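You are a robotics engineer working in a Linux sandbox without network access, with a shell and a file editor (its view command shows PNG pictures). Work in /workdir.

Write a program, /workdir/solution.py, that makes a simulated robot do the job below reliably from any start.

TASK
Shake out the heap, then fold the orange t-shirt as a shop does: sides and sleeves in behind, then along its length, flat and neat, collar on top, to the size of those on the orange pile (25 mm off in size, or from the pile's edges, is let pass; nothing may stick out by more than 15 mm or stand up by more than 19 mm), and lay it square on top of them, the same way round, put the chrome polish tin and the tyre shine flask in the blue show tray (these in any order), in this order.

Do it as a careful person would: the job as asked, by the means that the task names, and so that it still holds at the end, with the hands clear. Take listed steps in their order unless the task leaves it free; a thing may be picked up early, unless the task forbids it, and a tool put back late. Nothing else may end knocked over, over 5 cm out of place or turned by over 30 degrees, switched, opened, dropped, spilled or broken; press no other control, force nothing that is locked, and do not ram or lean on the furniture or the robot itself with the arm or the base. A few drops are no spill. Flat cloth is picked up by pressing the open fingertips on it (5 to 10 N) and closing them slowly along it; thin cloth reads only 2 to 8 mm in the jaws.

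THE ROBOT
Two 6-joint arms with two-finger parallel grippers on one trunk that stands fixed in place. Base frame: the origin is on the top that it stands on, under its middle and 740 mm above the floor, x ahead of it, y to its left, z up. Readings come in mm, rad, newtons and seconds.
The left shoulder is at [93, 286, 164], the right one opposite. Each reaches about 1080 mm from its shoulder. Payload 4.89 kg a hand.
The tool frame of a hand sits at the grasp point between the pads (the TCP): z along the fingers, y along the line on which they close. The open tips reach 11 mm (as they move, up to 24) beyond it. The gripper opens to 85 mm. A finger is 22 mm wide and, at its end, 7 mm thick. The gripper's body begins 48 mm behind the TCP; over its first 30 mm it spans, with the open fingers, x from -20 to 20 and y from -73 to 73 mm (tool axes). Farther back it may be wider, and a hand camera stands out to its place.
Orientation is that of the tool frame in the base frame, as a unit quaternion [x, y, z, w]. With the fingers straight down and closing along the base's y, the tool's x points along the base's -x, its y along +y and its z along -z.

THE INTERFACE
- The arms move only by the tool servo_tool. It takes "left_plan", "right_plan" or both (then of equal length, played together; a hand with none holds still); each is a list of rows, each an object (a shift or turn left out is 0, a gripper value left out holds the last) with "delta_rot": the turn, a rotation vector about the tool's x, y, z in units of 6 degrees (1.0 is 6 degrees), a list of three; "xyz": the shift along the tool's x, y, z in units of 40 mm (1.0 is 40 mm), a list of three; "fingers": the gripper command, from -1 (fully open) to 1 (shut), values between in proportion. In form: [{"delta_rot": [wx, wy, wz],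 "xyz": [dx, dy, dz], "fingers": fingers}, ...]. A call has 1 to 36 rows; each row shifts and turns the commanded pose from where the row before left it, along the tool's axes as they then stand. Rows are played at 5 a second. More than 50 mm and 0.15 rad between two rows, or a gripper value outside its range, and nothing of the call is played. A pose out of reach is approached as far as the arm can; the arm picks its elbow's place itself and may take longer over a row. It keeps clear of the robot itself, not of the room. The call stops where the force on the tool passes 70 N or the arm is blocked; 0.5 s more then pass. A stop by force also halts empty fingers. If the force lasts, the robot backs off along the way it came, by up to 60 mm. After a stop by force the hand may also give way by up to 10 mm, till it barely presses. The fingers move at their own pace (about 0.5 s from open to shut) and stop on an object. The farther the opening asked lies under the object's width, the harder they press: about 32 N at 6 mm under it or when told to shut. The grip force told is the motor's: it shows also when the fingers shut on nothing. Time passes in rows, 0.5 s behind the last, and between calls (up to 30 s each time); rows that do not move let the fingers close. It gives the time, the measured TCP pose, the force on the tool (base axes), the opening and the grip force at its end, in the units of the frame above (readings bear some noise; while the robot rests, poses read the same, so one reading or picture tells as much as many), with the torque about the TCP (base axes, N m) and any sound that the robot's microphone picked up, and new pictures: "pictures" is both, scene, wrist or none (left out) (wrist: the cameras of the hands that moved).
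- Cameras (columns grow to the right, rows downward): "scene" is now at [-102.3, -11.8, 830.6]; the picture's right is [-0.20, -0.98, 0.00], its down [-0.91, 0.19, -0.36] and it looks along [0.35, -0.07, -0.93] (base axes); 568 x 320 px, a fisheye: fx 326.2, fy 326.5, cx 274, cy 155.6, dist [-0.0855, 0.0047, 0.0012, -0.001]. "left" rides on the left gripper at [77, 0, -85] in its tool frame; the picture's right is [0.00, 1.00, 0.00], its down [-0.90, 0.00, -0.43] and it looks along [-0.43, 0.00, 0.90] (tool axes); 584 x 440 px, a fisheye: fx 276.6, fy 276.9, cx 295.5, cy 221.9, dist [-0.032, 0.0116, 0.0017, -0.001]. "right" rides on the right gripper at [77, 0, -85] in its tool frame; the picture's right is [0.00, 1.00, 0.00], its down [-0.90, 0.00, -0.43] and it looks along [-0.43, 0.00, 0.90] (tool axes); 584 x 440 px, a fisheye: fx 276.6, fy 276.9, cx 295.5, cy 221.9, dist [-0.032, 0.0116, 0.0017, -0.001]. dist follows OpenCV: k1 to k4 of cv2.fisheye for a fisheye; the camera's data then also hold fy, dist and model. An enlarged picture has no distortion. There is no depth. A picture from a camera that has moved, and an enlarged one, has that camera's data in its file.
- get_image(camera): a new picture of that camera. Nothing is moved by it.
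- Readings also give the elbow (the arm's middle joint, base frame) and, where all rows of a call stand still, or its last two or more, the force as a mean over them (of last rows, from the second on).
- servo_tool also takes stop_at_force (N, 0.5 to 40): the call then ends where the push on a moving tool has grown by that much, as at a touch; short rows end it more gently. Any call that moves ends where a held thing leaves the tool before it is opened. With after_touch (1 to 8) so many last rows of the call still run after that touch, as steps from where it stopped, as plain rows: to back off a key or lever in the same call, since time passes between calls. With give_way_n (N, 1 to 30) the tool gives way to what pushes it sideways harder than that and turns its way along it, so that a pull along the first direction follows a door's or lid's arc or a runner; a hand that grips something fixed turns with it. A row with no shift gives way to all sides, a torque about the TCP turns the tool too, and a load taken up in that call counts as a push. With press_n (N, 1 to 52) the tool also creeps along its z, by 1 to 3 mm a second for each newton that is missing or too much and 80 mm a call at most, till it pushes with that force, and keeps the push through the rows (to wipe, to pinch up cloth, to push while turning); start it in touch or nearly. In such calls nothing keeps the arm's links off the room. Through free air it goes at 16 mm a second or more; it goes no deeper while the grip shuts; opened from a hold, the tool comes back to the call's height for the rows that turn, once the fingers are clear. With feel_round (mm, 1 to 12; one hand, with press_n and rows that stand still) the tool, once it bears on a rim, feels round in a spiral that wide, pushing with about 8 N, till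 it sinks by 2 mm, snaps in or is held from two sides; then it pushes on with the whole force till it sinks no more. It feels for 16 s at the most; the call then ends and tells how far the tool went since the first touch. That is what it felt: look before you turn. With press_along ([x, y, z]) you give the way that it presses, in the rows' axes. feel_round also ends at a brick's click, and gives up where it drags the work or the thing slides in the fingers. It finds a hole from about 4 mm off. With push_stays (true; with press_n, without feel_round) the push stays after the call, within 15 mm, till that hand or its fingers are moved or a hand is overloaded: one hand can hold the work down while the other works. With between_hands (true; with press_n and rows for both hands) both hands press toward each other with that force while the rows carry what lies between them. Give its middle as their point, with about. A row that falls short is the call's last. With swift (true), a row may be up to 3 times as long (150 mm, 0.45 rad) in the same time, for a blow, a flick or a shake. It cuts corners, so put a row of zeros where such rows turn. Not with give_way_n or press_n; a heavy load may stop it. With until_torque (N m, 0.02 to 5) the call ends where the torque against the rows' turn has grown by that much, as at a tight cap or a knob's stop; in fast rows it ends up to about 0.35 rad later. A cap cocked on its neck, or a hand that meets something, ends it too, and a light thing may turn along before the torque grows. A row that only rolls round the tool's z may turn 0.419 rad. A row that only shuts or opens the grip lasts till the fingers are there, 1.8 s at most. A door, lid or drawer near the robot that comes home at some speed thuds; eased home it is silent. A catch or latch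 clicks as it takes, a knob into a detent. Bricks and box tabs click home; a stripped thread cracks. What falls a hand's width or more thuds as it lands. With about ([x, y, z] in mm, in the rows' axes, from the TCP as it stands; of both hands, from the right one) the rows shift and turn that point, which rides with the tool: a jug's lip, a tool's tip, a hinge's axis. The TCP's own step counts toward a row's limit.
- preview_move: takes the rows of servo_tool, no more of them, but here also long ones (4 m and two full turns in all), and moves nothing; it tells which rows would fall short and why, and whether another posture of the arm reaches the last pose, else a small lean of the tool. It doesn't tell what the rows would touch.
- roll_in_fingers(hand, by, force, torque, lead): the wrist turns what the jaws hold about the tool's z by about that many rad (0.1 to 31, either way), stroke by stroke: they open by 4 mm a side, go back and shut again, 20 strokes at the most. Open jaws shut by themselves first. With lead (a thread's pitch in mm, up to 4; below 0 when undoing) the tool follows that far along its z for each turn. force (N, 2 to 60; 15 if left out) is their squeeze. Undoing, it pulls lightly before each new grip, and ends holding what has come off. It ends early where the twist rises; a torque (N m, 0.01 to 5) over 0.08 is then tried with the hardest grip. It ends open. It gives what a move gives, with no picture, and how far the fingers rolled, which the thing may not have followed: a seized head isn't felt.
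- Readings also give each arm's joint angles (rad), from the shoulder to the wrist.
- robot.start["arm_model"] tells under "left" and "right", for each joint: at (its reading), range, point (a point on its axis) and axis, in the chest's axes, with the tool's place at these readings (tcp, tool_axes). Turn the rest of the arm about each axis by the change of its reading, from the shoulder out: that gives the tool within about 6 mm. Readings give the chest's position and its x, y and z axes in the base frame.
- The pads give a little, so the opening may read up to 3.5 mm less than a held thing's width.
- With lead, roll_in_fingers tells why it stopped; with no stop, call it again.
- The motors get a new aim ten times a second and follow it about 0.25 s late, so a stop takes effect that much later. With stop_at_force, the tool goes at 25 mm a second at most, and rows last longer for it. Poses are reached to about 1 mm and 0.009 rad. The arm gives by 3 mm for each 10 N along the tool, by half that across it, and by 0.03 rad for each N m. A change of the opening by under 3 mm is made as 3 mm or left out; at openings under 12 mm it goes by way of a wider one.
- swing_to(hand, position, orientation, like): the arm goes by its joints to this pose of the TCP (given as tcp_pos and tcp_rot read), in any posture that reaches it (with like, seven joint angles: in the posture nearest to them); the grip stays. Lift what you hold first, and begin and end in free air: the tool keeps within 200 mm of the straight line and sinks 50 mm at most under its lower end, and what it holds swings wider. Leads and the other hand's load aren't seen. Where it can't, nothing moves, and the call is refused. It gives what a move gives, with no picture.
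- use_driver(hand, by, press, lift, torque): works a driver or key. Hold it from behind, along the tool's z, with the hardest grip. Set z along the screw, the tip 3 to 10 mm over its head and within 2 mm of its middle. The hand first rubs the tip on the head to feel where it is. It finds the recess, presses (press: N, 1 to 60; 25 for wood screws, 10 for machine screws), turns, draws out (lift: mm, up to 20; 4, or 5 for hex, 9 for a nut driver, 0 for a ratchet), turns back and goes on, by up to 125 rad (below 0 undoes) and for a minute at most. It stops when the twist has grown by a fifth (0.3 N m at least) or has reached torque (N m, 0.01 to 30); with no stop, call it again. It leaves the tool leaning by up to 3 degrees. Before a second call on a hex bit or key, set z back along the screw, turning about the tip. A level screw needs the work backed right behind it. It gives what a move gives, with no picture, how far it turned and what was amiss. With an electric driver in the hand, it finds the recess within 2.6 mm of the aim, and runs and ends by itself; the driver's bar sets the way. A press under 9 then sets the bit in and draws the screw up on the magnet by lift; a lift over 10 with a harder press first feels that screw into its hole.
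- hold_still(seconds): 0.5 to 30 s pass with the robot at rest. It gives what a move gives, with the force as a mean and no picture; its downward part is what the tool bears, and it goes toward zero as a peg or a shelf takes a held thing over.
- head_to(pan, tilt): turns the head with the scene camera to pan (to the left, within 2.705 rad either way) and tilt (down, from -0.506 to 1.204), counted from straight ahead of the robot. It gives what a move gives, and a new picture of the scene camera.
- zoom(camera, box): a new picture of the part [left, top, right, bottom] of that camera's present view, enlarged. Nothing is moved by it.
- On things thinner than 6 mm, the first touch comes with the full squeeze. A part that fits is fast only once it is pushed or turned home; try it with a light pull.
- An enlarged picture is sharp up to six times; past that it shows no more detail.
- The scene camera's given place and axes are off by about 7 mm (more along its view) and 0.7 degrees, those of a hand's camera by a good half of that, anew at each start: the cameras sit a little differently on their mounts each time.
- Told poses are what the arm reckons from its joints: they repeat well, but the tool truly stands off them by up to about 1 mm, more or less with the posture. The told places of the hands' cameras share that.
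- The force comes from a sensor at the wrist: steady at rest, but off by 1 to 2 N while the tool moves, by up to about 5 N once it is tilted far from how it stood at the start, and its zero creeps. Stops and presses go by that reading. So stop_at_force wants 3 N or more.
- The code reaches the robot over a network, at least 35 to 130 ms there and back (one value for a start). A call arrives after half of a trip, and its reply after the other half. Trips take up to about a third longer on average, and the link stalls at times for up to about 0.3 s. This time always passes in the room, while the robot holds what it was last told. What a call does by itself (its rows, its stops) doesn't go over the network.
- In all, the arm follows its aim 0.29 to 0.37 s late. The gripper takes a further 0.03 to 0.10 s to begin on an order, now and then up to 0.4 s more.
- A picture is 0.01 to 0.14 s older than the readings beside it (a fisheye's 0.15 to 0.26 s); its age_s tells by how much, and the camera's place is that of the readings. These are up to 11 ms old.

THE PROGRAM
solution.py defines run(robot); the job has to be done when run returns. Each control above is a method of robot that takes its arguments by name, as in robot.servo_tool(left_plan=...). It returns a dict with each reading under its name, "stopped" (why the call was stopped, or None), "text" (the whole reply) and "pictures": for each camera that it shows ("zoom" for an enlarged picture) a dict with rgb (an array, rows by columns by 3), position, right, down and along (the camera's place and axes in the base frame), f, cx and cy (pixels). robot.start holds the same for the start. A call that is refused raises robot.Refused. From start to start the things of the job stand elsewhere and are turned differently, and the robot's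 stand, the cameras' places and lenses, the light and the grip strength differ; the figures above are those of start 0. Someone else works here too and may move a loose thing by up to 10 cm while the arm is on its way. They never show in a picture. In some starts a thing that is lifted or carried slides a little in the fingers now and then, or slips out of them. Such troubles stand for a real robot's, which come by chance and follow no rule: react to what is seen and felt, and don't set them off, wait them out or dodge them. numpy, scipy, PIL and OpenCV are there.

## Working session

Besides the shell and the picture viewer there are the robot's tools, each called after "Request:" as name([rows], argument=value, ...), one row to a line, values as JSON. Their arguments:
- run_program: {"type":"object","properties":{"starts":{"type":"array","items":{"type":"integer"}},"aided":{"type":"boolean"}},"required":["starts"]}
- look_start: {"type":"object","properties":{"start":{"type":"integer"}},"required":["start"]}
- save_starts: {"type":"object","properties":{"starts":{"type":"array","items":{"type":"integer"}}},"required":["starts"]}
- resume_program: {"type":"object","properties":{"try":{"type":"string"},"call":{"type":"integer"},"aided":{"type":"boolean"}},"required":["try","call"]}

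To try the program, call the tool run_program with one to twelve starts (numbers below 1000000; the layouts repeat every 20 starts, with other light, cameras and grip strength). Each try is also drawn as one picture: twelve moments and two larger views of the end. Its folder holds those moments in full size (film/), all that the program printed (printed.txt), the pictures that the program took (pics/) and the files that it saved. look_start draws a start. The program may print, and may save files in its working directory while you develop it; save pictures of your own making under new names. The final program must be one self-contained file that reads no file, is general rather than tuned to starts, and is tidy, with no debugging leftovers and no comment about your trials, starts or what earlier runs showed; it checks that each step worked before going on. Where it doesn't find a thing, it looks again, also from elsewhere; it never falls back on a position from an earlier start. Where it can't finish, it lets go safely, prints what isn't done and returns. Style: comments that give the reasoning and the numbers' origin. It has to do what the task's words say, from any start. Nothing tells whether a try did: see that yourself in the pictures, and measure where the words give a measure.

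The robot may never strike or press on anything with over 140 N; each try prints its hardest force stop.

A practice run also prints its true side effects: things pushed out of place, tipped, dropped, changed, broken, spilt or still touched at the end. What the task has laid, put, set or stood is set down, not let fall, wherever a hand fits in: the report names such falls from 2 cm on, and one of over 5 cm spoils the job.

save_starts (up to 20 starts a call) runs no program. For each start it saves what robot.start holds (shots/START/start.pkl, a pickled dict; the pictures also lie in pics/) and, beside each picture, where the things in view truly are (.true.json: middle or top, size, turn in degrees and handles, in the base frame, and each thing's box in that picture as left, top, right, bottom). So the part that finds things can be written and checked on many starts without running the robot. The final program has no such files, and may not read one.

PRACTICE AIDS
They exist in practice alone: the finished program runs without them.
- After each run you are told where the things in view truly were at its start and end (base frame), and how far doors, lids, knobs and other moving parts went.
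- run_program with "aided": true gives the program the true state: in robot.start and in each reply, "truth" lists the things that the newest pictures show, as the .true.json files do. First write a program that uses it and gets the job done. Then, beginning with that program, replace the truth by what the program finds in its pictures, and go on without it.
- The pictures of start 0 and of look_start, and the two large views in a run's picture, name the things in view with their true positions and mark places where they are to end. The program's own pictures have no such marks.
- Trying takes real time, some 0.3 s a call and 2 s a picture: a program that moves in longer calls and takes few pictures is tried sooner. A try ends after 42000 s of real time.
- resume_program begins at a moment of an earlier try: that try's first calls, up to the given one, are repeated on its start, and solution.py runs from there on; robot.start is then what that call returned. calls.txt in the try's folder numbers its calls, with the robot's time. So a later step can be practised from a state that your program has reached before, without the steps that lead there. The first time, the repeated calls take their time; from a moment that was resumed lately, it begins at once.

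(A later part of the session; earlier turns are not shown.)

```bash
        return min(((vec(u, self.right_edge + dv), heading(degrees * DEG)) for u in range(560, 731, 10)
                    for dv in range(-60, 61, 10) for degrees in range(84, 99, 2)), key=drawback)

    def lay_face_down(self, shoulder, corner, shoulder_axis):
        """Hangs the shirt from one side and lays it down away from the robot, which turns it over.

        The left hand holds it on the fold line, so that sleeve hangs in by itself and comes to lie on top.
        The right hand holds the hem corner, and folds it in by going out and back at the end.
        """
        self.take({L: pinch(L, shoulder, angle_of(-shoulder_axis), 45), R: pinch(R, corner, ACROSS_SHIRT[R], 45)})
        hem, axis = self.far_fold_site()
        across = right_of(axis)
        # The lower sleeve hangs 120 below the body. It touches down first, further in, and so lies outward.
        back = max(-590, 110 - hem[0])
        stages = [  # of the left hand and of the right one: how far beyond the fold, how high
            (-330, 470, -330, 540), (back, 530, -440, 600), (back, 510, -440, 585), (-500, 478, -410, 550),
            (-400, 398, -370, 470), (-300, 302, -277, 372), (-180, 185, -160, 258), (SHOULDER_PULL - 40, 40, 15, 100),
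            (SHOULDER_PULL - 8, 16, 30, 58), (SHOULDER_PULL, 11, -12, 42), (SHOULDER_PULL, 10, -55, 14)]
        ways = {L: [self.arms.pose(L).but(z=170)], R: [self.arms.pose(R).but(z=210)]}
        for left_x, left_z, right_x, right_z in stages:
            length = np.sqrt(SIDE_SPAN ** 2 - (left_x - right_x) ** 2 - (left_z - right_z) ** 2)
            left = hem + left_x * across + (14 + length) * axis
            # Both hands give way to the right while the left one passes its own foot.
            give = vec(0, min(FOOT[L][1] - 112 + 0.45 * max(left[0] - 370, 0) - left[1], 0))
            ways[L].append(Pose(left + give, left_z, angle_of(-axis)))
            ways[R].append(Pose(hem + right_x * across + 14 * axis + give, right_z, angle_of(axis)))
        # The slow fourth leg lets the cloth stop swinging before it touches down.
        self.lay_pinched(ways, [80, 80, 70, 12, 40, 48, 48, 48, 48, 35, 40, 35])

    # ---- folding

    def fold_side(self, shirt, fold, axis, tip, corner):
        """Turns the near side over like a page, by its sleeve's tip and its hem corner."""
        across = right_of(axis)
        # Where the sleeve's tip lies by the tray, it is taken further along its top edge.
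        along_top = tip + 18 * shirt.inward(tip) + np.outer(np.arange(0, 70, 5), 0.8 * across + 0.6 * axis)
        grips = {L: max(along_top, key=lambda at: min(self.tray.outside(at), 32)),
                 R: corner + 18 * shirt.inward(corner)}
        grips[R] += max(self.right_edge + 18 - grips[R][1], 0) * axis
        yaws = {hand: ACROSS_SHIRT[hand] + angle_of(across) for hand in grips}
        self.take({hand: pinch(hand, at, yaws[hand], 45) for hand, at in grips.items()})
        # Where the far fold took in too little, half of that is let pass, to keep the collar near the middle.
        widths = {L: FOLD_WIDTH + np.clip(((fold - tip) @ across - FOLD_X - HALF_SPAN - 5) / 2, -5, 15), R: FOLD_WIDTH}
        # The sleeve is led a little towards the collar, or its taut top edge would pull the shoulder in.
        drift, lean = {L: 8, R: 0}, {L: 50 * DEG, R: 25 * DEG}
        ways = {}
        for hand, at in grips.items():
            radius = (fold - at) @ across - widths[hand]
            # The arc is flatter than a circle, so that it doesn't lift the body.
            ways[hand] = [Pose(at + (1 - np.cos(share * np.pi)) * (radius * across + drift[hand] * axis),
                               3 + 0.75 * radius * np.sin(share * np.pi) + 10 * share,
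                               yaws[hand], -share * lean[hand] * across) for share in np.arange(1, 7) / 6]
        self.lay_pinched(ways, gap=35, rises=(3, 6, 10))

    def fold_hem(self, shirt, strip):
        """Turns the hem end over onto the back, after drawing the strip clear of the left arm by it."""
        axis, across = strip.axis, strip.across
        edges = {hand: shirt.edge(strip.point(side * (strip.width / 2 - 42), 0), -axis) for hand, side in SIDES.items()}
        lacking = self.right_edge + 26 - min(edge[1] for edge in edges.values())
        if lacking > 0:  # the outer fingers need that much of the bench
            start = Pose(strip.point(0, strip.length / 2 - 190), 0, angle_of(-axis))
            # What hangs over the edge isn't seen, and the cloth follows the fingers late.
            travel = lacking + max(LENGTH + 15 - strip.length, 0) + 18
            self.slide_shirt({L: [start, start.but(at=start.at + travel * axis)]})
            return
        grips = {hand: scoop(hand, edge, axis, lengthwise(hand, strip), STRIP_THICKNESS, HEM_INSET)
                 for hand, edge in edges.items()}
        self.take(grips, least=2.5)
        # A slanting hem has to end up slanting the other way for the fold to be square.
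        slant = (edges[L] - edges[R]) @ axis
        # Leaning back, the right wrist must stay right of v = -50 to clear the left upper arm.
        back = np.clip((-50 - edges[R][1] - HEM_TRAVEL - slant) / WRIST_BACK / DEG, 0, 30)
        # How far towards the collar, how high, the lean that way, the lean that keeps the wrists apart,
        # how far it is over, the opening. The hands wait a moment for the strip to stop sliding.
        stages = [(-50, 60, 15, 0, 0, None), *[(-235, 165, -15, 0, 0, None)] * 3, (-110, 205, -5, 0, 0.2, None),
                  (90, 195, -back / 2, 4, 0.7, None), (HEM_TRAVEL - 55, 125, -back, 6, 1, None),
                  (HEM_TRAVEL, 35, -back, 7, 1, None)]
        # Opened, they go on, so that the rear fingers stroke the hem flat while the front ones pass over the collar.
        opening = [(HEM_TRAVEL + y, z, lean, 7, 1, gap) for y, z, lean, gap in (
            (0, 30, -back / 2, None), (10, 26, -back / 6, 35), (22, 27, 4, 55), (26, 27, 8, 55),
            (HEM_INSET + 35, 25, 10, 55))]
        self.lay(*({hand: [held.but(at=held.at + (y - SIDES[hand] * over * slant) * axis, z=z, gap=gap,
                                    lean=(lean * axis - SIDES[hand] * apart * across) * DEG)
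                           for y, z, lean, apart, over, gap in part]
                    for hand, (*_, held) in grips.items()} for part in (stages, opening)))

    def turn_packet(self, packet):
        """Turns its collar to the right, so that turning it over brings the collar to the left, like the pile's.

        The hands go round each other, which they can do for a good quarter of a turn at a time.
        """
        whole = wrap(-90 * DEG - angle_of(packet.axis) + 30 * DEG) - 30 * DEG
        turn = whole / 2 if whole < -110 * DEG else min(whole, 90 * DEG)
        # Its corners sweep a circle of 225 about its centre of weight; they may overhang the bench for a moment.
        pivot, circle = packet.point(0, -18), 225 * heading(np.arange(0, 2, 0.05)).T
        sites = [vec(self.things_end + 228, self.right_edge + dv) for dv in range(245, 155, -5)]
        site = next((site for site in sites if self.pile.outside(site + circle).min() > 5), sites[-1])
        # In the end it leaves all the room it can to the pile, and to the right hand's camera by the flask.
        end = vec(max(self.things_end + 165, self.flask_end + 222), self.right_edge + 226)
        turns = np.linspace(0, turn + np.sign(turn) * 3 * DEG, 7)  # the cloth lags by that much
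        stages = [(pivot, 0)] + [(site, t) for t in turns] + [(end, turns[-1])] * int(turn == whole)
        ways = {L: [], R: []}
        for centre, turned in stages:
            line = 50 * DEG - turn / 2 + turned  # from the right hand to the left one; their feet stand at 45
            for hand, side in SIDES.items():
                outward = side * heading(line)
                ways[hand].append(Pose(centre + 85 * outward, 0, line - np.pi * (hand == L), -10 * DEG * outward))
        self.slide_shirt(ways)

    # ---- onto the pile

    def slide_pile(self, goal):
        """Moves the pile in one stroke of the open fingers against a long side."""
        arms, pile = self.arms, self.pile
        shift, turn = goal.middle - pile.middle, wrap(angle_of(goal.axis) - angle_of(pile.axis))
        side = -np.sign(shift @ pile.across)
        # Pushed off its middle by c, a sliding box turns by c / 127^2 for each mm; 127 is its mean radius.
        offset = np.clip(side * 127 ** 2 * turn / norm(shift), -115, 115)

        def pile_at(share):
            return Box(pile.middle + share * shift, heading(angle_of(pile.axis) + share * turn), PILE_WIDTH, PILE_LENGTH)

        def fingers(share, distance, z):
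            box = pile_at(share)
            # From the robot's side the hand leans, so that only its tips touch, below what lies on top.
            lean = 20 * DEG * box.across * (side < 0)
            return Pose(box.point(side * (PILE_WIDTH / 2 + 10 + distance), offset), z, angle_of(box.across), lean, OPEN)

        arms.move({L: [fingers(0, 25, 220), fingers(0, 25, 70)]}, 120)
        stroke = [fingers(0, 25, 9)] + [fingers(share, 0, 9) for share in np.linspace(0, 1, 5)]
        arms.move({L: stroke}, 20, stop_at_force=20)  # it slides with some 3 N
        now = arms.pose(L)
        self.pile = pile_at(min(np.linspace(0, 1, 41), key=lambda share: norm(fingers(share, 0, 9).at - now.at)))
        arms.move({L: [now.but(at=now.at + 25 * side * self.pile.across, z=z) for z in (now.z, 90)]}, [25, 45])

    def bring_pile_in_reach(self, packet, grip_y):
        """Draws the pile closer, and turns it, till the right arm reaches both ends of its stroke over it."""
        def strain(pile):
            landing, end = (pile.point(-CARRY_X, y) - FOOT[R] for y in (-pile.length / 2, grip_y))
            # The last term asks for room to lean the hand back by 10 degrees.
            return np.maximum([norm(landing) - CARRY_REACH, norm(end) - CARRY_REACH,
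                               norm(end) * (angle_of(end) - MOST_SWING) + 42], 0).sum()

        def drawback(goal):
            rim = np.array([goal.point(-goal.width / 2, y) for y in np.linspace(-0.5, 0.5, 20) * goal.length])
            crowding = max(14 - packet.outside(rim).min(), 0)
            return strain(goal) + 10 * crowding + 0.05 * norm(goal.middle - self.pile.middle)

        self.pile = self.find_pile(self.pile.middle, beside=packet)
        if not self.pile_is_drawn and norm(self.pile.middle - self.home.middle) > 45:
            self.home = self.pile  # someone else has moved it
        for _ in range(2):
            pile, start = self.pile, angle_of(self.pile.axis)
            goals = [Box(pile.middle + travel * left_of(heading(start + turn / 2)), heading(start + turn),
                         pile.width, pile.length)
                     for travel in range(15, 260, 5) for turn in np.linspace(0, 90 * travel / 127 ** 2, 13)
                     if start + turn < 115 * DEG or turn == 0]
            goal = min(goals, key=drawback)
            if strain(pile) < strain(goal) + 30:
                return
            self.pile_is_drawn = True
            self.slide_pile(goal)
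            self.pile = self.find_pile(self.pile.middle, beside=packet)

    def return_pile(self):
        for _ in range(4):
            if not self.pile_is_drawn or abs((self.home.middle - self.pile.middle) @ self.pile.across) < 12:
                break
            self.withdraw(above(self.pile.middle))
            self.slide_pile(self.home)
            # Under a loose shirt it can't be made out, and is taken to be where it was pushed.
            self.pile = self.attempt(self.find_pile, self.pile.middle, PILE_TOP + 10) or self.pile
        self.pile_is_drawn = False

    def over_pile(self, hand, x, y, z, most_back=0, gap=None):
        """A hand's pose in the pile's axes, leaning back by up to `most_back` degrees.

        The right wrist gets only so far before it meets the left upper arm; from there on the hands lean ahead.
        """
        pile, normal = self.pile, left_of(heading(MOST_SWING))
        wrist_y = (FOOT[R] - pile.point(-CARRY_X - 25, 0)) @ normal / (pile.axis @ normal)
        ahead = max(np.arcsin(np.clip((y - wrist_y) / WRIST_BACK, -0.7, 0.7)), -most_back * DEG)
        lean = ahead * pile.axis - SIDES[hand] * 7 * DEG * pile.across  # the second keeps the wrists apart
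        return Pose(pile.point(x, y), PILE_TOP + z, lengthwise(hand, pile), lean, gap)

    def stack(self, shirt, packet):
        """Takes the packet by its shoulders, together with its hem, and lays it on the pile fold first.

        Hung up and laid down the other way, it is turned over.
        """
        # The longer the packet, the further its hem lies from the collar's points. It is pinned 28 beyond
        # that if the jaws span it; the shoulders' edges lie 19 below those points.
        bare = 2 * packet.length - LENGTH + 5
        tail = packet.length - max(np.clip(bare + 28, 85, OPEN + 19), bare + 16)
        grip_y = tail - packet.length / 2
        self.bring_pile_in_reach(packet, grip_y)
        lying = Box(packet.middle, -packet.axis, packet.width, packet.length)  # with its axis the way it travels
        landing, end = -packet.length / 2 - DRAG, grip_y + PLACE_AHEAD
        grips, ways, opening = {}, {}, {}
        for hand, side in SIDES.items():
            x, yaw = side * CARRY_X, lengthwise(hand, lying)
            pin = lying.point(x, -grip_y)
            edge = shirt.edge(pin, packet.axis)
            grips[hand] = scoop(hand, edge, lying.axis, yaw, PACKET_THICKNESS, norm(pin - edge))
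            lifting = ((25, 80, 20, 0), (110, tail - 40, 10, 3), (170, tail + PILE_TOP + 60, 0, 7))
            ways[hand] = [Pose(pin + y * lying.axis, z, yaw, (lean * lying.axis - side * apart * lying.across) * DEG)
                          for y, z, lean, apart in lifting]
            # The arms follow 0.3 s late, so they wait for two rows before the fingers open.
            laying = ((landing + DRAG, tail + 50, 0), (landing, tail + 5, 0), (end - 110, 120, 20),
                      (end - 35, 55, 25), *[(end, 18, 25)] * 2)
            ways[hand] += [self.over_pile(hand, x, *stage) for stage in laying]
            # The hands go on while they open, so that the rear fingers don't push the cloth back, and then
            # stroke the collar end flat with them, at the height of a folded shirt.
            opening[hand] = [self.over_pile(hand, x, end + 8, 18, 20)]
            for dy, gap in ((20, 25), (32, 45), (44, 65), (56, 75), (90, 75), (135, 75)):
                pose = self.over_pile(hand, x, end + dy, 0, 15, gap)
                rear_rise = max(-(gap + FINGER) * (pose.lean @ self.pile.axis), 0)
                opening[hand].append(resting(hand, pose, PILE_TOP + max(17 - rear_rise, 3)))
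        self.take(grips, 10, least=3.5)
        self.lay(ways, opening, [40, 48, 48, 40, 20, 45, 35, 25, 25])

    def inspect(self):
        return Stacked([self.look_from(above(self.pile.middle + vec(0, side))) for side in (-65, 65)], self.pile)

    def centre_on_pile(self, offset):
        """Slides the shirt by its leading half, so that it is pulled rather than pushed."""
        lead, (dx, dy) = -50 * unit(offset)[1], -offset - 5 * unit(offset)  # the cloth lags by 5
        self.slide_shirt({hand: [self.over_pile(hand, side * 95 + k * dx, lead + k * dy, 0) for k in (-1, 0)]
                          for hand, side in SIDES.items()}, PILE_TOP)

    def pat(self, spots):
        """Presses the folds down with the open fingertips, which sets them."""
        downs = [Pose(self.pile.point(x, y), PILE_TOP + 6, angle_of(self.pile.across), gap=OPEN) for x, y in spots]
        self.withdraw(downs[0].but(z=190))
        rising = []
        for down in downs:
            # The corners are doubled, since swift rows would cut them and drag the cloth.
            over = [down.but(z=PILE_TOP + 68)] * 2
            self.arms.move({L: rising + over + [down.but(z=PILE_TOP + 28), down]}, [48] * len(rising) + [100, 100, 48, 25])
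            rising = over
        self.arms.move({L: rising})

    def neaten(self):
        """Centres the shirt on the pile and pats it flat. Gives what is still amiss, or None."""
        shirt = self.inspect()
        if not shirt.face_up:
            return shirt.fault()
        if np.abs(shirt.offset).max() > 15:
            self.attempt(self.centre_on_pile, shirt.offset)
        spots = PATS
        for _ in range(3):
            self.attempt(self.pat, spots)
            shirt = self.inspect()
            if shirt.top < FOLDED_THICKNESS + 12:
                break
            # One of the open fingers is to come down on the hump, the other one nearer the middle.
            x, y = shirt.hump
            spots = [(x + dx, y - np.sign(y) * (OPEN + FINGER) / 2) for dx in (-15, 15)]
        return shirt.fault()

    # ---- the shirt, from the heap to the pile

    def next_action(self, shirt):
        """The action that the shirt's present shape calls for, and its arguments."""
        collar = shirt.collar()
        if collar and shirt.print_middle() is None and shirt.area > 80000:
            box, ragged = as_folded(shirt, collar[1])
            at_full_length = box.length > 570 and box.axis[1] > 0.9
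            if ragged < 30 and abs(box.width - PILE_WIDTH) < 25:
                if abs(box.length - PILE_LENGTH) < 25:
                    return (self.stack, shirt, box) if box.axis[1] < -np.cos(15 * DEG) else (self.turn_packet, box)
                if at_full_length:
                    return self.fold_hem, shirt, box
            half_folded = at_full_length and as_half_folded(shirt, *collar)
            if half_folded:
                return self.fold_side, shirt, *half_folded
        grips = collar and shirt.area > 150000 and as_flat(shirt, *collar) or shirt.fill < 0.75 and as_diagonal(shirt)
        return (self.lay_face_down, *grips) if grips else None

    def advance(self, shirt):
        """Does one action on the shirt; whatever shape isn't known is shaken out. Tells if it is now stacked."""
        action, *arguments = self.attempt(self.next_action, shirt) or (self.shake_out, self.heap_grip(shirt))
        if self.pile_is_drawn and action != self.stack:
            action, arguments = self.return_pile, []  # it stands in the lane
        action(*arguments)
        return action == self.stack

    def fold_onto_pile(self):
        for _ in range(MOST_ACTIONS):
            shirt = self.find_shirt()
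            if shirt is None or self.attempt(self.advance, shirt):
                return
        raise Trouble("the shirt would not fold neatly")

    def fold_shirt(self):
        for folds_left in reversed(range(MOST_FOLDS)):
            try:
                self.fold_onto_pile()
                fault = self.neaten()
            finally:
                self.return_pile()
            if not fault:
                return
            print(f"The t-shirt is on the pile, but {fault}.", "It is folded anew." if folds_left else "It stays so.")
            if folds_left:
                grip = pinch(L, self.pile.point(0, 90), lengthwise(L, self.pile) + 90 * DEG, 70, PILE_TOP + 3)
                self.attempt(self.shake_out, grip)

    # ---- the tin and the flask

    def locate(self, find, near, z):
        """Moves the right camera over a thing till it is seen from right above, first from higher up if need be."""
        def seen_from(spot, height):
            now = self.arms.pose(R)
            pose = Pose(spot + CAMERA_BEHIND * heading(PARKED.yaw), height, PARKED.yaw, gap=OPEN)
            self.arms.move({R: [now.but(z=max(now.z, 150)), pose]}, 110)
            return find(self.picture(R), spot)

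        wider = [box.middle + offset for offset in ((0, 0), (110, 0), (-110, 0)) for box in (self.board, self.tray)]
        for _ in range(10):
            box = seen_from(near, z)
            while box is None and wider:
                box, near = seen_from(wider.pop(0), 330), None
            if box is None:
                break
            if near is not None and norm(box.middle - near) < 10:
                return box
            near = box.middle
        raise Trouble("it is nowhere in view")

    def put_in_tray(self, find, width, grip_z, clearance, end):
        """Stands a thing in one half of the tray, gripped across `width` with the tips at height grip_z.

        It is carried with its foot at the height `clearance`, no higher than it must, in case it slips.
        """
        arms, near = self.arms, self.board.middle
        for _ in range(5):
            tray = self.tray = self.locate(find_tray, self.tray.middle, 260)
            thing = self.locate(find, near, 170)
            near = thing.middle
            if tray.outside(thing.middle) < -width / 2:
                return
            # In the tray the jaws close across it, and the camera stands out away from the flask.
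            yaw = grip_yaw = angle_of(tray.axis)
            if find is find_flask:
                grip_yaw = wrap(angle_of(thing.across), np.pi)
                yaw = grip_yaw + wrap(yaw - grip_yaw, np.pi)
            grip = Pose(thing.middle, grip_z, grip_yaw, gap=OPEN)
            arms.move({R: [grip.but(z=170), grip.but(z=BOARD_TOP + FLASK_HEIGHT + 10)]})
            arms.move({R: [grip]}, 20, stop_at_force=5)
            if not arms.state["stopped"]:
                arms.move({R: [grip.but(gap=gap) for gap in (width + 10, width + 2, width - 5, width - 5)]})
            if abs(arms.gap(R) - width) < 4.5 and arms.state[R + "_gripper_force"] > 8:
                spot, clear = tray.point(0, 38 * end), grip_z - BOARD_TOP + clearance
                try:
                    arms.move({R: [Pose(thing.middle, clear, grip_yaw), Pose(spot, clear, yaw)]}, 30)
                except Trouble as trouble:
                    print("Looking again, since", trouble)
                # Wherever the hand has got to, what it holds is set down by touch rather than let fall.
                near = arms.pose(R).at
                arms.move({R: [arms.pose(R).but(z=grip_z - 12)]}, 8, stop_at_force=4)
            arms.move({R: [arms.pose(R).but(gap=max(width + 20, arms.gap(R)))] * 3})
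        raise Trouble("it could not be stood in the tray")

    def put_flask_in_tray(self):
        self.put_in_tray(find_flask, FLASK_WIDTH, 55, BOARD_TOP + TIN_HEIGHT + 6, 1)

    def put_tin_in_tray(self):
        self.put_in_tray(find_tin, TIN_WIDTH, 22, TRAY_TOP + 8, -1)


def run(robot):
    job = Job(robot)
    steps = {"looking the bench over": job.survey,
             "folding the t-shirt onto the pile": job.fold_shirt,
             "putting the flask in the tray": job.put_flask_in_tray,
             "putting the tin in the tray": job.put_tin_in_tray}
    for done, step in enumerate(steps.values()):
        try:
            step()
        except Trouble as trouble:
            print(f"Stopped, since {trouble}. Not done:", ", ".join(list(steps)[done:]))
            break
    try:
        job.put_down()
        job.withdraw(OVERVIEWS[0])
    except Trouble as trouble:
        print("The hands stay where they are, since", trouble)
E
grep -n "HEM_TRAVEL =" w/p3.py; awk 'length>120{print FILENAME": "FNR": "length}' w/p1.py w/p2.py w/p3.py
```

```text
55:HEM_TRAVEL = 2 * (LENGTH - PILE_LENGTH - HEM_INSET) - 266
w/p3.py: 432: 121
w/p3.py: 550: 123
```

```bash
cd /workdir && wc -l w/p1.py w/p2.py w/p3.py w/hx.py w/r1.py w/r2.py w/dry.py w/mk.py && cat w/p1.py
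```

```text
  246 w/p1.py
  313 w/p2.py
  699 w/p3.py
   67 w/hx.py
   39 w/r1.py
   89 w/r2.py
   48 w/dry.py
    4 w/mk.py
 1505 total
"""Folds a heaped t-shirt onto the pile of folded ones, then puts the tin and the flask in the tray.

Lengths are in mm and angles in rad. All places are in the bench's axes: u runs along the bench,
away from the robot, v across it to the left, z up from its top.

The shirt is handled in short actions. Each ends with the shirt lying free, and a picture from
above then decides on the next one, so a slip or a poor fold is simply met by an earlier action:

  heap -> diagonal -> face down, far side folded -> strip -> packet -> turned round -> on the pile

The right arm can't reach over the pile, so the pile is drawn closer for the last action and then
pushed back. On the pile the shirt is measured against the task's limits, and folded anew if need be.
"""
import cv2
import numpy as np
from scipy.spatial.transform import Rotation

L, R = "left", "right"
DEG = np.pi / 180
UP = np.array([0.0, 0.0, 1.0])
TO_BENCH = Rotation.from_rotvec(-45 * DEG * UP)  # the robot is mounted at 45 degrees to its bench
FINGERS_DOWN = Rotation.from_quat([0, 1, 0, 0])

# The arms, from robot.start["arm_model"]: where their feet stand, the shoulder's height, the length
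# of upper arm plus forearm, and the wrist's offsets (behind the TCP, sideways, along the last link).
FOOT = {L: np.array([339.0, 255.0]), R: np.array([-255.0, -339.0])}
SHOULDER_Z, ARM_LENGTH, WRIST_BACK, WRIST_SIDE, WRIST_LINK = 164, 817, 242, 134, 100
MAX_STRETCH = 0.985  # of ARM_LENGTH; the elbow's stop is just beyond
OPEN, FINGER, FINGER_WIDTH = 85, 7, 22


class Trouble(Exception):
    """An action did not work out. The hands let go and the scene is looked at again."""


def vec(*values):
    return np.array(values, float)


def norm(a):
    return np.linalg.norm(a, axis=-1)


def unit(a):
    return a / norm(a)


def heading(angle):
    return vec(np.cos(angle), np.sin(angle))


def angle_of(d):
    return np.arctan2(d[1], d[0])


def left_of(d):
    return vec(-d[1], d[0])


def right_of(d):
    return vec(d[1], -d[0])


def wrap(angle, period=2 * np.pi):
    return (angle + period / 2) % period - period / 2


# ------------------------------------------------------------------------------------------ arms

def tip_reach(gap):
    """How far the fingertips stand beyond the TCP: they swing on 57 mm links, from 11 to 24 mm."""
    return np.sqrt(57 ** 2 - (gap / 2 - 5.5) ** 2) - 32.7


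def tilt(lean):
    """The turn that makes downward fingers point towards `lean`, by as many rad as it is long."""
    return Rotation.from_rotvec([lean[1], -lean[0], 0])


class Pose:
    """A hand, told by the point between its fingertips, since that is what holds the cloth.

    yaw is the way the hand's camera faces; the jaws close across it. gap None keeps the opening.
    """

    def __init__(self, at, z, yaw, lean=(0, 0), gap=None):
        self.at, self.z, self.yaw, self.lean, self.gap = vec(*at), z, yaw, vec(*lean), gap

    @classmethod
    def of(cls, tips, rotation, near_yaw=0):
        along = rotation.apply(UP)
        lean = along[:2] / max(norm(along[:2]), 1e-9) * np.arccos(np.clip(-along[2], -1, 1))
        facing = (tilt(lean).inv() * rotation).apply([-1, 0, 0])
        return cls(tips[:2], tips[2], near_yaw + wrap(angle_of(facing) - near_yaw), lean)

    @property
    def tips(self):
        return vec(*self.at, self.z)

    @property
    def rotation(self):
        return tilt(self.lean) * Rotation.from_rotvec(self.yaw * UP) * FINGERS_DOWN

    def but(self, **changes):
        return Pose(**{**vars(self), **changes})

    def turned(self, rotvec):
        """Turned about the fingertips."""
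        return Pose.of(self.tips, Rotation.from_rotvec(rotvec) * self.rotation, self.yaw).but(gap=self.gap)

    def towards(self, other, share):
        return Pose(*(getattr(self, k) + share * (getattr(other, k) - getattr(self, k))
                      for k in ("at", "z", "yaw", "lean")))


def arm_stretch(hand, tcp, along):
    """How far the arm is stretched (1 is straight), and its wrist's distance from its foot's axis."""
    wrist = tcp - WRIST_BACK * along - vec(*FOOT[hand], SHOULDER_Z)
    radius = norm(wrist[..., :2])
    offset = np.arcsin(WRIST_SIDE / np.maximum(radius, WRIST_SIDE))
    swing = np.arctan2(wrist[..., 1], wrist[..., 0]) + (offset if hand == L else -offset)
    side = np.stack([-np.sin(swing), np.cos(swing), 0 * swing], -1)
    link = np.cross(along, side)
    forearm_end = wrist - WRIST_LINK * link / (norm(link)[..., None] + 1e-9)
    return np.sqrt(np.maximum(norm(forearm_end) ** 2 - WRIST_SIDE ** 2, 0)) / ARM_LENGTH, radius


def within_reach(hand, pose, gap):
    """The TCP and rotation for a pose, leaned about the fingertips as little as the arm needs."""
    outward = unit(pose.at - FOOT[hand])
    angles = np.arange(-100, 101) * DEG
    turns = Rotation.from_rotvec(np.outer(angles, [outward[1], -outward[0], 0]))
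    along = turns.apply(pose.rotation.apply(UP))
    tcp = pose.tips - tip_reach(gap) * along
    stretch, radius = arm_stretch(hand, tcp, along)
    # Near the bench the wrist must stay 268 mm from the foot's axis to clear the shoulder, above it 240.
    least_radius = np.interp(pose.z, [80, 180], [268, 240])
    excess = np.maximum(stretch - MAX_STRETCH, 0) * ARM_LENGTH + np.maximum(least_radius - radius, 0)
    best = int(np.argmin(excess + np.abs(angles) + 1e3 * (along[:, 2] > 0.05)))
    return tcp[best], turns[best] * pose.rotation


def resting(hand, pose, height):
    """The pose raised or lowered till the lowest corner of its fingertips is at that height."""
    rise_x, rise_y, _ = np.abs(within_reach(hand, pose.but(z=height + 10), pose.gap)[1].as_matrix()[2])
    return pose.but(z=height + FINGER_WIDTH / 2 * rise_x + (pose.gap / 2 + FINGER) * rise_y)


class Arms:
    """Turns waypoints into rows of servo_tool, and keeps the newest readings."""

    def __init__(self, robot):
        self.robot, self.state = robot, robot.start
        self.asked = {hand: self.gap(hand) for hand in (L, R)}

    def gap(self, hand):
        return min(self.state[hand + "_grip_width"], OPEN)

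    def push(self, hand):
        """The upward force on the hand. Its zero creeps, so only differences count."""
        return self.state[hand + "_contact_force"][2]

    def tool(self, hand):
        return (TO_BENCH.apply(self.state[hand + "_tcp_pos"]),
                TO_BENCH * Rotation.from_quat(self.state[hand + "_tcp_rot"]))

    def pose(self, hand):
        tcp, rotation = self.tool(hand)
        joints = self.state[hand + "_joint angles"]
        # The first and last joint tell on which turn the yaw is, so that no move winds the wrist up.
        rough_yaw = (joints[0] - joints[-1]) * (1 if hand == R else -1) - 45 * DEG
        return Pose.of(tcp + tip_reach(self.asked[hand]) * rotation.apply(UP), rotation, rough_yaw)

    def rows(self, ways, steps):
        """The rows for each hand, evenly paced within each leg, and the leg that each row belongs to."""
        last = {hand: self.tool(hand) for hand in ways}
        start = {hand: self.pose(hand) for hand in ways}
        gaps = dict(self.asked)
        plans, legs = {hand: [] for hand in ways}, []
        for leg, step in enumerate(steps):
            goal = {hand: way[min(leg, len(way) - 1)] for hand, way in ways.items()}
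            before = dict(gaps)
            gaps.update({hand: g.gap for hand, g in goal.items() if g.gap is not None})

            def tool_at(hand, share):
                gap = before[hand] + share * (gaps[hand] - before[hand])
                return within_reach(hand, start[hand].towards(goal[hand], share), gap)

            turn = np.clip(step / 340, 0.14, 0.42)  # just under the limits of plain and swift rows
            shares, effort = np.linspace(0, 1, 13), np.zeros(13)
            for hand in ways:
                tools = [last[hand]] + [tool_at(hand, s) for s in shares[1:]]
                for i, (a, b) in enumerate(zip(tools, tools[1:]), 1):
                    effort[i] = max(effort[i], norm(b[0] - a[0]) / step, (a[1].inv() * b[1]).magnitude() / turn, 1e-6)
            count = int(np.ceil(effort.sum()))
            for share in np.interp(np.arange(1, count + 1) / count, np.cumsum(effort) / effort.sum(), shares):
                moves = {}
                for hand in ways:
                    (p0, r0), (p1, r1) = last[hand], tool_at(hand, share)
                    moves[hand] = (p1 - p0, (r0.inv() * r1).as_rotvec(), r0)
                    last[hand] = p1, r1
                # The lean for reach can set in abruptly; such a row is cut up to stay within the limits.
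                limit = 3 if step > 50 else 1
                parts = int(max(max(norm(d) / 49.5, norm(w) / 0.149) for d, w, _ in moves.values()) / limit) + 1
                for part in range(parts):
                    legs.append(leg)
                    for hand, (shift, spin, r0) in moves.items():
                        axes = r0 * Rotation.from_rotvec(spin * part / parts)
                        row = {"xyz": (axes.inv().apply(shift) / parts / 40).tolist(),
                               "delta_rot": (spin / parts / (6 * DEG)).tolist()}
                        if goal[hand].gap is not None:
                            row["fingers"] = float(1 - 2 * goal[hand].gap / OPEN)
                        plans[hand].append(row)
            start = goal
        return plans, legs

    def move(self, ways, step=48, **options):
        """Plays the hands' lists of poses together. step is the mm per row, one for all legs or one each."""
        count = max(map(len, ways.values()))
        steps = list(np.broadcast_to(step, count))
        plans, legs = self.rows(ways, steps)
        if max(steps) > 50:
            options["swift"] = True
        for first in range(0, len(legs), 36):
            part = {hand: plan[first:first + 36] for hand, plan in plans.items()}
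            try:
                self.state = self.robot.servo_tool(**{hand + "_plan": rows for hand, rows in part.items()}, **options)
            except self.robot.Refused as refusal:
                raise Trouble(f"a move was refused: {refusal}") from refusal
            short = [int(text.split()[1].strip(",")) for key, text in self.state.items() if "out of reach" in key]
            for hand, rows in part.items():
                for row in rows[:min(short, default=36)]:
                    self.asked[hand] = (1 - row["fingers"]) * OPEN / 2 if "fingers" in row else self.asked[hand]
            if self.state["stopped"]:
                self.asked.update({hand: self.gap(hand) for hand in ways})
                if "stop_at_force" in options:
                    return
                raise Trouble("a move was stopped: " + self.state["stopped"])
            if short:
                # A row that falls short ends the call. A waypoint may be skipped, the goal may not.
                leg = legs[first + min(short) - 1] + 1
                if leg < count:
                    rest = {hand: way[min(leg, len(way) - 1):] for hand, way in ways.items()}
                    return self.move(rest, steps[leg:], **{k: v for k, v in options.items() if k != "swift"})
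                if any(norm(self.pose(hand).tips - way[-1].tips) > 15 for hand, way in ways.items()):
                    raise Trouble("a hand can't get to its goal")
```

```bash
cd /workdir && sed -n 1,420p w/p2.py
```

```text
# -------------------------------------------------------------------------------------- pictures

# The shirt lying flat, measured from above: x across from its middle, y from the hem.
HALF_WIDTH, HALF_SPAN, LENGTH = 229, 352, 667  # to the side seam, to the sleeve's tip, to the collar's points
COLLAR_WIDTH, NECK_DEPTH = 152, 23  # between the collar's points
# The sizes of the other things.
PILE_WIDTH, PILE_LENGTH, PILE_TOP = 286, 372, 39
FOLD_X, FOLDED_THICKNESS = PILE_WIDTH / 2, PILE_TOP / 2
TRAY_TOP, TRAY_FLOOR, BOARD_TOP = 30, 4, 10
TIN_WIDTH, TIN_HEIGHT = 52, 36
FLASK_WIDTH, FLASK_DEPTH, FLASK_SHOULDER, FLASK_HEIGHT = 44, 30, 85, 103


class Box:
    """A rectangle on the bench. `axis` runs along its length."""

    def __init__(self, middle, axis, width, length):
        self.middle, self.axis, self.width, self.length = middle, axis, width, length
        self.across = right_of(axis)

    @classmethod
    def around(cls, points):
        middle, (a, b), degrees = cv2.minAreaRect(points.astype(np.float32))
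        axis = heading(degrees * DEG) if a > b else left_of(heading(degrees * DEG))
        return cls(vec(*middle), axis if axis[1] > 0 else -axis, min(a, b), max(a, b))

    def point(self, x, y):
        return self.middle + x * self.across + y * self.axis

    def corners(self, margin=0):
        x, y = self.width / 2 + margin, self.length / 2 + margin
        return np.array([self.point(x, y), self.point(-x, y), self.point(-x, -y), self.point(x, -y)])

    def outside(self, points):
        """How far points lie outside; negative within."""
        d = points - self.middle
        return np.maximum(np.abs(d @ self.across) - self.width / 2, np.abs(d @ self.axis) - self.length / 2)


class Picture:
    """An enlarged picture of a hand's camera; those have no distortion."""

    def __init__(self, picture, shift):
        self.rgb, self.f, self.centre = picture["rgb"], picture["f"], vec(picture["cx"], picture["cy"])
        self.position = TO_BENCH.apply(picture["position"]) + shift
        self.axes = TO_BENCH.apply([picture[k] for k in ("right", "down", "along")])

    def pixels(self, points):
        d = (points - self.position) @ self.axes.T
        return self.centre + self.f * d[..., :2] / np.maximum(d[..., 2:], 1)

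    def seen_on(self, points, z, plane):
        """Where points at height z appear on a map of another plane."""
        eye = self.position
        return eye[:2] + (points - eye[:2]) * (eye[2] - plane) / (eye[2] - z)


class Map:
    """A picture redrawn to scale on the level plane at height z, its colours relative to the grey bench."""

    def __init__(self, picture, z, low, high, cell=1.5):
        self.picture, self.z, self.low, self.cell = picture, z, vec(*low), cell
        self.places = np.stack(np.meshgrid(*(np.arange(a, b, cell) for a, b in zip(low, high))), -1)
        pixels = picture.pixels(np.dstack([self.places, np.full(self.places.shape[:2], z)])).astype(np.float32)
        rgb = cv2.GaussianBlur(cv2.remap(picture.rgb, pixels, None, cv2.INTER_LINEAR), (3, 3), 0) + 1.0
        whole = picture.rgb[::4, ::4].reshape(-1, 3) + 1.0
        green, blue = whole[:, 1] / whole[:, 0], whole[:, 2] / whole[:, 0]
        grey = whole[(green > 0.84) & (blue > 0.68) & (blue < 1.3) & (whole[:, 0] > 70)]
        self.rgb = rgb / (np.median(grey, 0) if len(grey) else 128)
        self.seen = rgb.sum(-1) > 4
        self.green, self.blue = self.rgb[..., 1] / self.rgb[..., 0], self.rgb[..., 2] / self.rgb[..., 0]

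    def cells(self, points):
        return np.round((points - self.low) / self.cell).astype(np.int32)

    def disc(self, diameter):
        return cv2.getStructuringElement(cv2.MORPH_ELLIPSE, (int(diameter / self.cell) | 1,) * 2)

    def is_plain(self):
        return (np.abs(self.green - 1) < 0.08) & (np.abs(self.blue - 1) < 0.17) & self.seen

    def is_blue(self):
        return (self.blue > 1.8) & (self.blue > 1.25 * self.green)

    def is_green(self):
        return (self.green > 1.3) & (self.green > 1.3 * self.blue)

    def is_wood(self):
        return (self.green > 0.7) & (self.green < 0.92) & (self.blue > 0.35) & (self.blue < 0.75)

    def is_orange(self):
        # The cloth has green/red 0.48, and 0.69 where it blurs half into the bench. Parts of the
        # wooden floor and deep shadows reach that too, so it only counts right beside plain, lit cloth.
        sure = np.uint8((self.green < 0.6) & (self.blue < 0.42) & (self.rgb[..., 0] > 0.35))
        sure = cv2.morphologyEx(sure, cv2.MORPH_OPEN, self.disc(7))
        return (self.green < 0.69) & (self.blue < 0.55) & (cv2.dilate(sure, self.disc(13)) > 0)

    def blobs(self, mask, least_area, bridge=3):
        """The patches of a mask, largest first, with holes filled and gaps up to `bridge` closed."""
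        mask = cv2.morphologyEx(np.uint8(mask), cv2.MORPH_CLOSE, self.disc(bridge))
        mask = cv2.morphologyEx(mask, cv2.MORPH_OPEN, self.disc(5))
        contours, _ = cv2.findContours(mask, cv2.RETR_EXTERNAL, cv2.CHAIN_APPROX_NONE)
        contours = [c for c in contours if cv2.contourArea(c) * self.cell ** 2 > least_area]
        return [Blob(self, c) for c in sorted(contours, key=cv2.contourArea, reverse=True)]

    def hidden_by(self, box, height):
        """The cells that a thing of that height covers in this picture."""
        corners = box.corners(8)
        seen = np.vstack([self.picture.seen_on(corners, z, self.z) for z in (0, height)])
        mask = np.zeros(self.seen.shape, np.uint8)
        return cv2.fillConvexPoly(mask, cv2.convexHull(self.cells(seen)), 1) > 0


class Blob:
    """A patch on a map."""

    def __init__(self, chart, contour):
        self.map = chart
        self.mask = cv2.drawContours(np.zeros(chart.seen.shape, np.uint8), [contour], -1, 1, -1) > 0
        self.outline = chart.low + contour[:, 0] * chart.cell
        self.points = chart.places[self.mask]
        self.middle, self.area = self.points.mean(0), len(self.points) * chart.cell ** 2
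        self.box = Box.around(self.outline)
        self.fill = self.area / (self.box.width * self.box.length)

    def extreme(self, direction):
        return self.outline[np.argmax(self.outline @ direction)]

    def edge(self, start, direction):
        """Where the patch ends on the line through `start`, going along `direction`."""
        d = self.outline - start
        along = (d @ direction)[np.abs(d @ left_of(direction)) < 3]
        if not len(along):
            raise Trouble("the shirt's outline is not where it should be")
        return start + along.max() * direction

    def inward(self, point):
        """The direction from a point of the outline into the patch."""
        return unit(self.points[norm(self.points - point) < 45].mean(0) - point)

    def print_middle(self):
        """The middle of the white print, which is on the shirt's front; None if it doesn't show."""
        white = self.mask & (self.map.green > 0.8) & (self.map.rgb[..., 1] > 0.95)
        white &= cv2.erode(np.uint8(self.mask), self.map.disc(25)) > 0
        # Its white parts cover about 5000 mm^2.
        return self.map.places[white].mean(0) if white.sum() * self.map.cell ** 2 > 2500 else None

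    def walk(self, start, distance, direction):
        """The point of the outline at that distance from `start`, on the side that `direction` tells."""
        ring = self.outline[np.abs(norm(self.outline - start) - distance) < 2]
        if not len(ring):
            raise Trouble("the shirt's outline is not where it should be")
        return ring[np.argmax(ring @ direction)]

    def collar(self):
        """The middle between the collar's points and the way it faces: the hull bridges the neck there."""
        hull = cv2.convexHull(self.outline.astype(np.float32))[:, 0].astype(float)
        found = []
        for a, b in zip(hull, np.roll(hull, 1, 0)):
            top, axis = (a + b) / 2, left_of(unit(b - a))
            axis = axis * np.sign((top - self.middle) @ axis)
            if abs(norm(b - a) - COLLAR_WIDTH) < 30 and unit(top - self.middle) @ axis > 0.9:
                found.append((abs((top - self.edge(top, axis)) @ axis - NECK_DEPTH), top, axis))
        misfit, *collar = min(found, key=lambda entry: entry[0], default=[np.inf])
        return collar if misfit < 14 else None


def bench_edges(chart):
    """v of the bench's right and left edge: the widest band in which its grey shows."""
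    share = chart.is_plain()[:, np.abs(chart.places[0, :, 0] - 560) < 220].mean(1)
    ends = np.flatnonzero(np.diff(np.r_[0, share > 0.12, 0])).reshape(-1, 2)
    if not len(ends):
        raise Trouble("the bench is not in view")
    return chart.low[1] + ends[np.argmax(np.diff(ends)), :] * chart.cell


def as_diagonal(shirt):
    """Grips for lay_face_down and the shirt's axis at the first, if it lies as lay_diagonal leaves it.

    The sleeve that hung free then lies flat at the near left, its top edge running away from the robot.
    """
    corner, cuff = shirt.extreme(vec(0, -1)), shirt.extreme(vec(-1, 1))
    if norm(shirt.outline - cuff).max() < 400:
        return None
    # The side fold meets the shoulder 254 from the sleeve's tip, at the fingers' inner edge.
    shoulder = shirt.walk(cuff, 240, vec(1, 1))
    top_edge = unit(shoulder - cuff)
    axis = heading(angle_of(top_edge) + 56 * DEG)  # that edge slopes by 34 degrees
    bulge = (shirt.edge((cuff + shoulder) / 2, left_of(top_edge)) - cuff) @ left_of(top_edge)
    cuff_width = norm(shirt.edge(cuff + 25 * top_edge, right_of(top_edge)) - cuff)  # 135 if it lies flat
    sleeve_is_flat = abs(angle_of(top_edge)) < 40 * DEG and abs(bulge - 5) < 17 and cuff_width > 90
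    if sleeve_is_flat and 400 < norm(shoulder - corner) < 650:
        return shoulder - 20 * axis, corner + 18 * shirt.inward(corner), axis
    return None


def as_flat(shirt, top, axis):
    """The same grips on a shirt that lies either face up, if its near half is spread out."""
    across = right_of(axis)
    corner = shirt.extreme(-across - 1.5 * axis)
    side, hem = (unit(shirt.walk(corner, 150, way) - corner) for way in (axis, across))
    # With one side folded in it still covers 250000 mm^2, and its collar's middle is 705 from a hem corner.
    if axis[1] < 0.8 or shirt.area < 215000 or not 630 < norm(top - corner) < 735 or abs(side @ hem) > 0.4:
        return None
    shoulder = shirt.edge(top - FOLD_X * across, axis)
    return shoulder - 20 * axis, corner + 18 * shirt.inward(corner), axis


def as_half_folded(shirt, top, axis):
    """A point of the far fold, its direction, and the near sleeve's tip and hem corner, if all lie right."""
    for _ in range(2):
        fold = np.array([shirt.edge(top - y * axis, right_of(axis)) for y in np.linspace(70, 570, 9)])
        axis = unit(fold[:4].mean(0) - fold[5:].mean(0))
    across = right_of(axis)
    tip, corner = shirt.extreme(-across), shirt.extreme(-across - 1.5 * axis)
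    places = (np.array([fold.mean(0), tip, corner]) - top) @ across
    if np.ptp(fold @ across) < 35 and (np.abs(places - (FOLD_X, -HALF_SPAN, -HALF_WIDTH)) < (35, 60, 70)).all():
        return fold.mean(0), axis, tip, corner
    return None


def as_folded(shirt, axis):
    """The rectangle of a shirt whose sides are folded in, and how far its outline strays from it."""
    for _ in range(2):
        along = (shirt.outline - shirt.middle) @ axis
        # The shoulders slope for the top 35 mm, and the other end's corners are rounded.
        stations = shirt.middle + np.outer(np.linspace(along.min() + 40, along.max() - 65, 9), axis)
        sides = [np.array([shirt.edge(s, side * right_of(axis)) for s in stations]) for side in (-1, 1)]
        centres = np.mean(sides, 0)
        axis = unit(centres[5:].mean(0) - centres[:4].mean(0))
    middle, across = centres.mean(0), right_of(axis)
    bottom = np.mean([shirt.edge(middle + x * across, -axis) for x in np.linspace(-80, 80, 5)], 0) @ axis
    top = (shirt.outline @ axis).max()
    middle = middle + ((top + bottom) / 2 - middle @ axis) * axis
    box = Box(middle, axis, norm(sides[1] - sides[0]).mean(), top - bottom)
    return box, max(np.abs(box.outside(np.vstack(sides))).max(), box.outside(shirt.outline).max())


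class Stacked:
    """The shirt on the pile, measured from two pictures taken side by side.

    It has the pile's colour, so it is told by its height: redrawn on the level at which a spot
    truly lies, both pictures show the same weave there.
    """

    def __init__(self, pictures, pile):
        def charts(height):
            return [Map(p, PILE_TOP + height, pile.middle - 280, pile.middle + 280, 2) for p in pictures]

        def likeness(height):
            shades = (np.log(chart.rgb.sum(-1)) for chart in charts(height))
            a, b = (shade - cv2.GaussianBlur(shade, (0, 0), 4) for shade in shades)
            ab, aa, bb = (cv2.GaussianBlur(product, (0, 0), 3) for product in (a * b, a * a, b * b))
            return cv2.GaussianBlur(ab / np.sqrt(aa * bb + 1e-12), (0, 0), 5)

        levels = np.arange(-4, 80, 2)
        heights = levels[np.argmax([likeness(height) for height in levels], 0)]
        chart, other = charts(16)  # about the height at which its edges bulge furthest
        both = chart.blobs(chart.is_orange() & other.is_orange(), 5e4)
        raised = both and chart.blobs(both[0].mask & (heights > 5), 2e4)
        if not raised:
            raise Trouble("the shirt is neither on the bench nor on the pile")
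        self.face_up = raised[0].print_middle() is not None

        # Its extent across and along the pile. The outermost 1 % of it is 6 to 8 wide, and the collar,
        # too thin to show, stands out by 24.
        places = (raised[0].points - pile.middle) @ np.transpose([pile.across, pile.axis])
        self.low, self.high = np.percentile(places, [1, 99], axis=0) + [[-6, -8], [6, 24]]
        self.offset = (self.low + self.high) / 2

        # By the outline the two pictures see different things, so heights don't count there.
        inner = cv2.erode(np.uint8(both[0].mask), chart.disc(45)) > 0
        self.top = np.percentile(heights[inner], 99.5)
        hump = chart.places[inner][np.argmax(cv2.GaussianBlur(1.0 * heights * inner, (0, 0), 6)[inner])]
        self.hump = (hump - pile.middle) @ np.transpose([pile.across, pile.axis])

    def fault(self):
        """What is amiss by the task's limits, or None."""
        size = vec(PILE_WIDTH, PILE_LENGTH)
        faults = {"its front is not on top": not self.face_up,
                  "it is not of the pile's size": np.abs(self.high - self.low - size).max() > 25,
                  "it lies off the pile's edges": np.abs([self.low + size / 2, self.high - size / 2]).max() > 25,
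                  "it doesn't lie flat": self.top > FOLDED_THICKNESS + 19}
        return next((text for text, found in faults.items() if found), None)


def find_tray(picture, near):
    chart = Map(picture, TRAY_TOP, near - 250, near + 250)
    return next((b.box for b in chart.blobs(chart.is_blue(), 1.5e4, 9) if 110 < b.box.width < 160), None)


def find_flask(picture, near):
    """The flask's green shoulders. Its sides show as well unless the camera is right above it."""
    chart = Map(picture, BOARD_TOP + FLASK_SHOULDER, near - 250, near + 250, 1)
    return next((b.box for b in chart.blobs(chart.is_green(), 500, 25)), None)


def find_tin(picture, near):
    """The tin's lid mirrors the room, so it is known by its round rim rather than by a colour."""
    chart = Map(picture, BOARD_TOP + TIN_HEIGHT, near - 250, near + 250, 1)
    shade = cv2.GaussianBlur(np.log(chart.rgb), (0, 0), 1)
    slope_v, slope_u = np.gradient(shade, axis=(0, 1))
    rim = []
    for d in heading(np.arange(0, 360, 10) * DEG).T:
        outward, sideways = (np.abs(slope_u * a + slope_v * b).max(-1) for a, b in (d, left_of(d)))
        edge = cv2.dilate(np.clip((outward - sideways) / 0.03, 0, 1), chart.disc(3))
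        rim.append(np.roll(edge, -np.round(TIN_WIDTH / 2 * d[::-1]).astype(int), (0, 1)))
    score = cv2.GaussianBlur(np.mean(rim, 0), (0, 0), 1)
    best = np.unravel_index(np.argmax(score), score.shape)
    # All of the rim has to show: the flask and the tray's corners make up as much as 0.87 of a circle.
    return Box(chart.places[best], vec(0, 1), TIN_WIDTH, TIN_WIDTH) if score[best] > 0.9 else None
```

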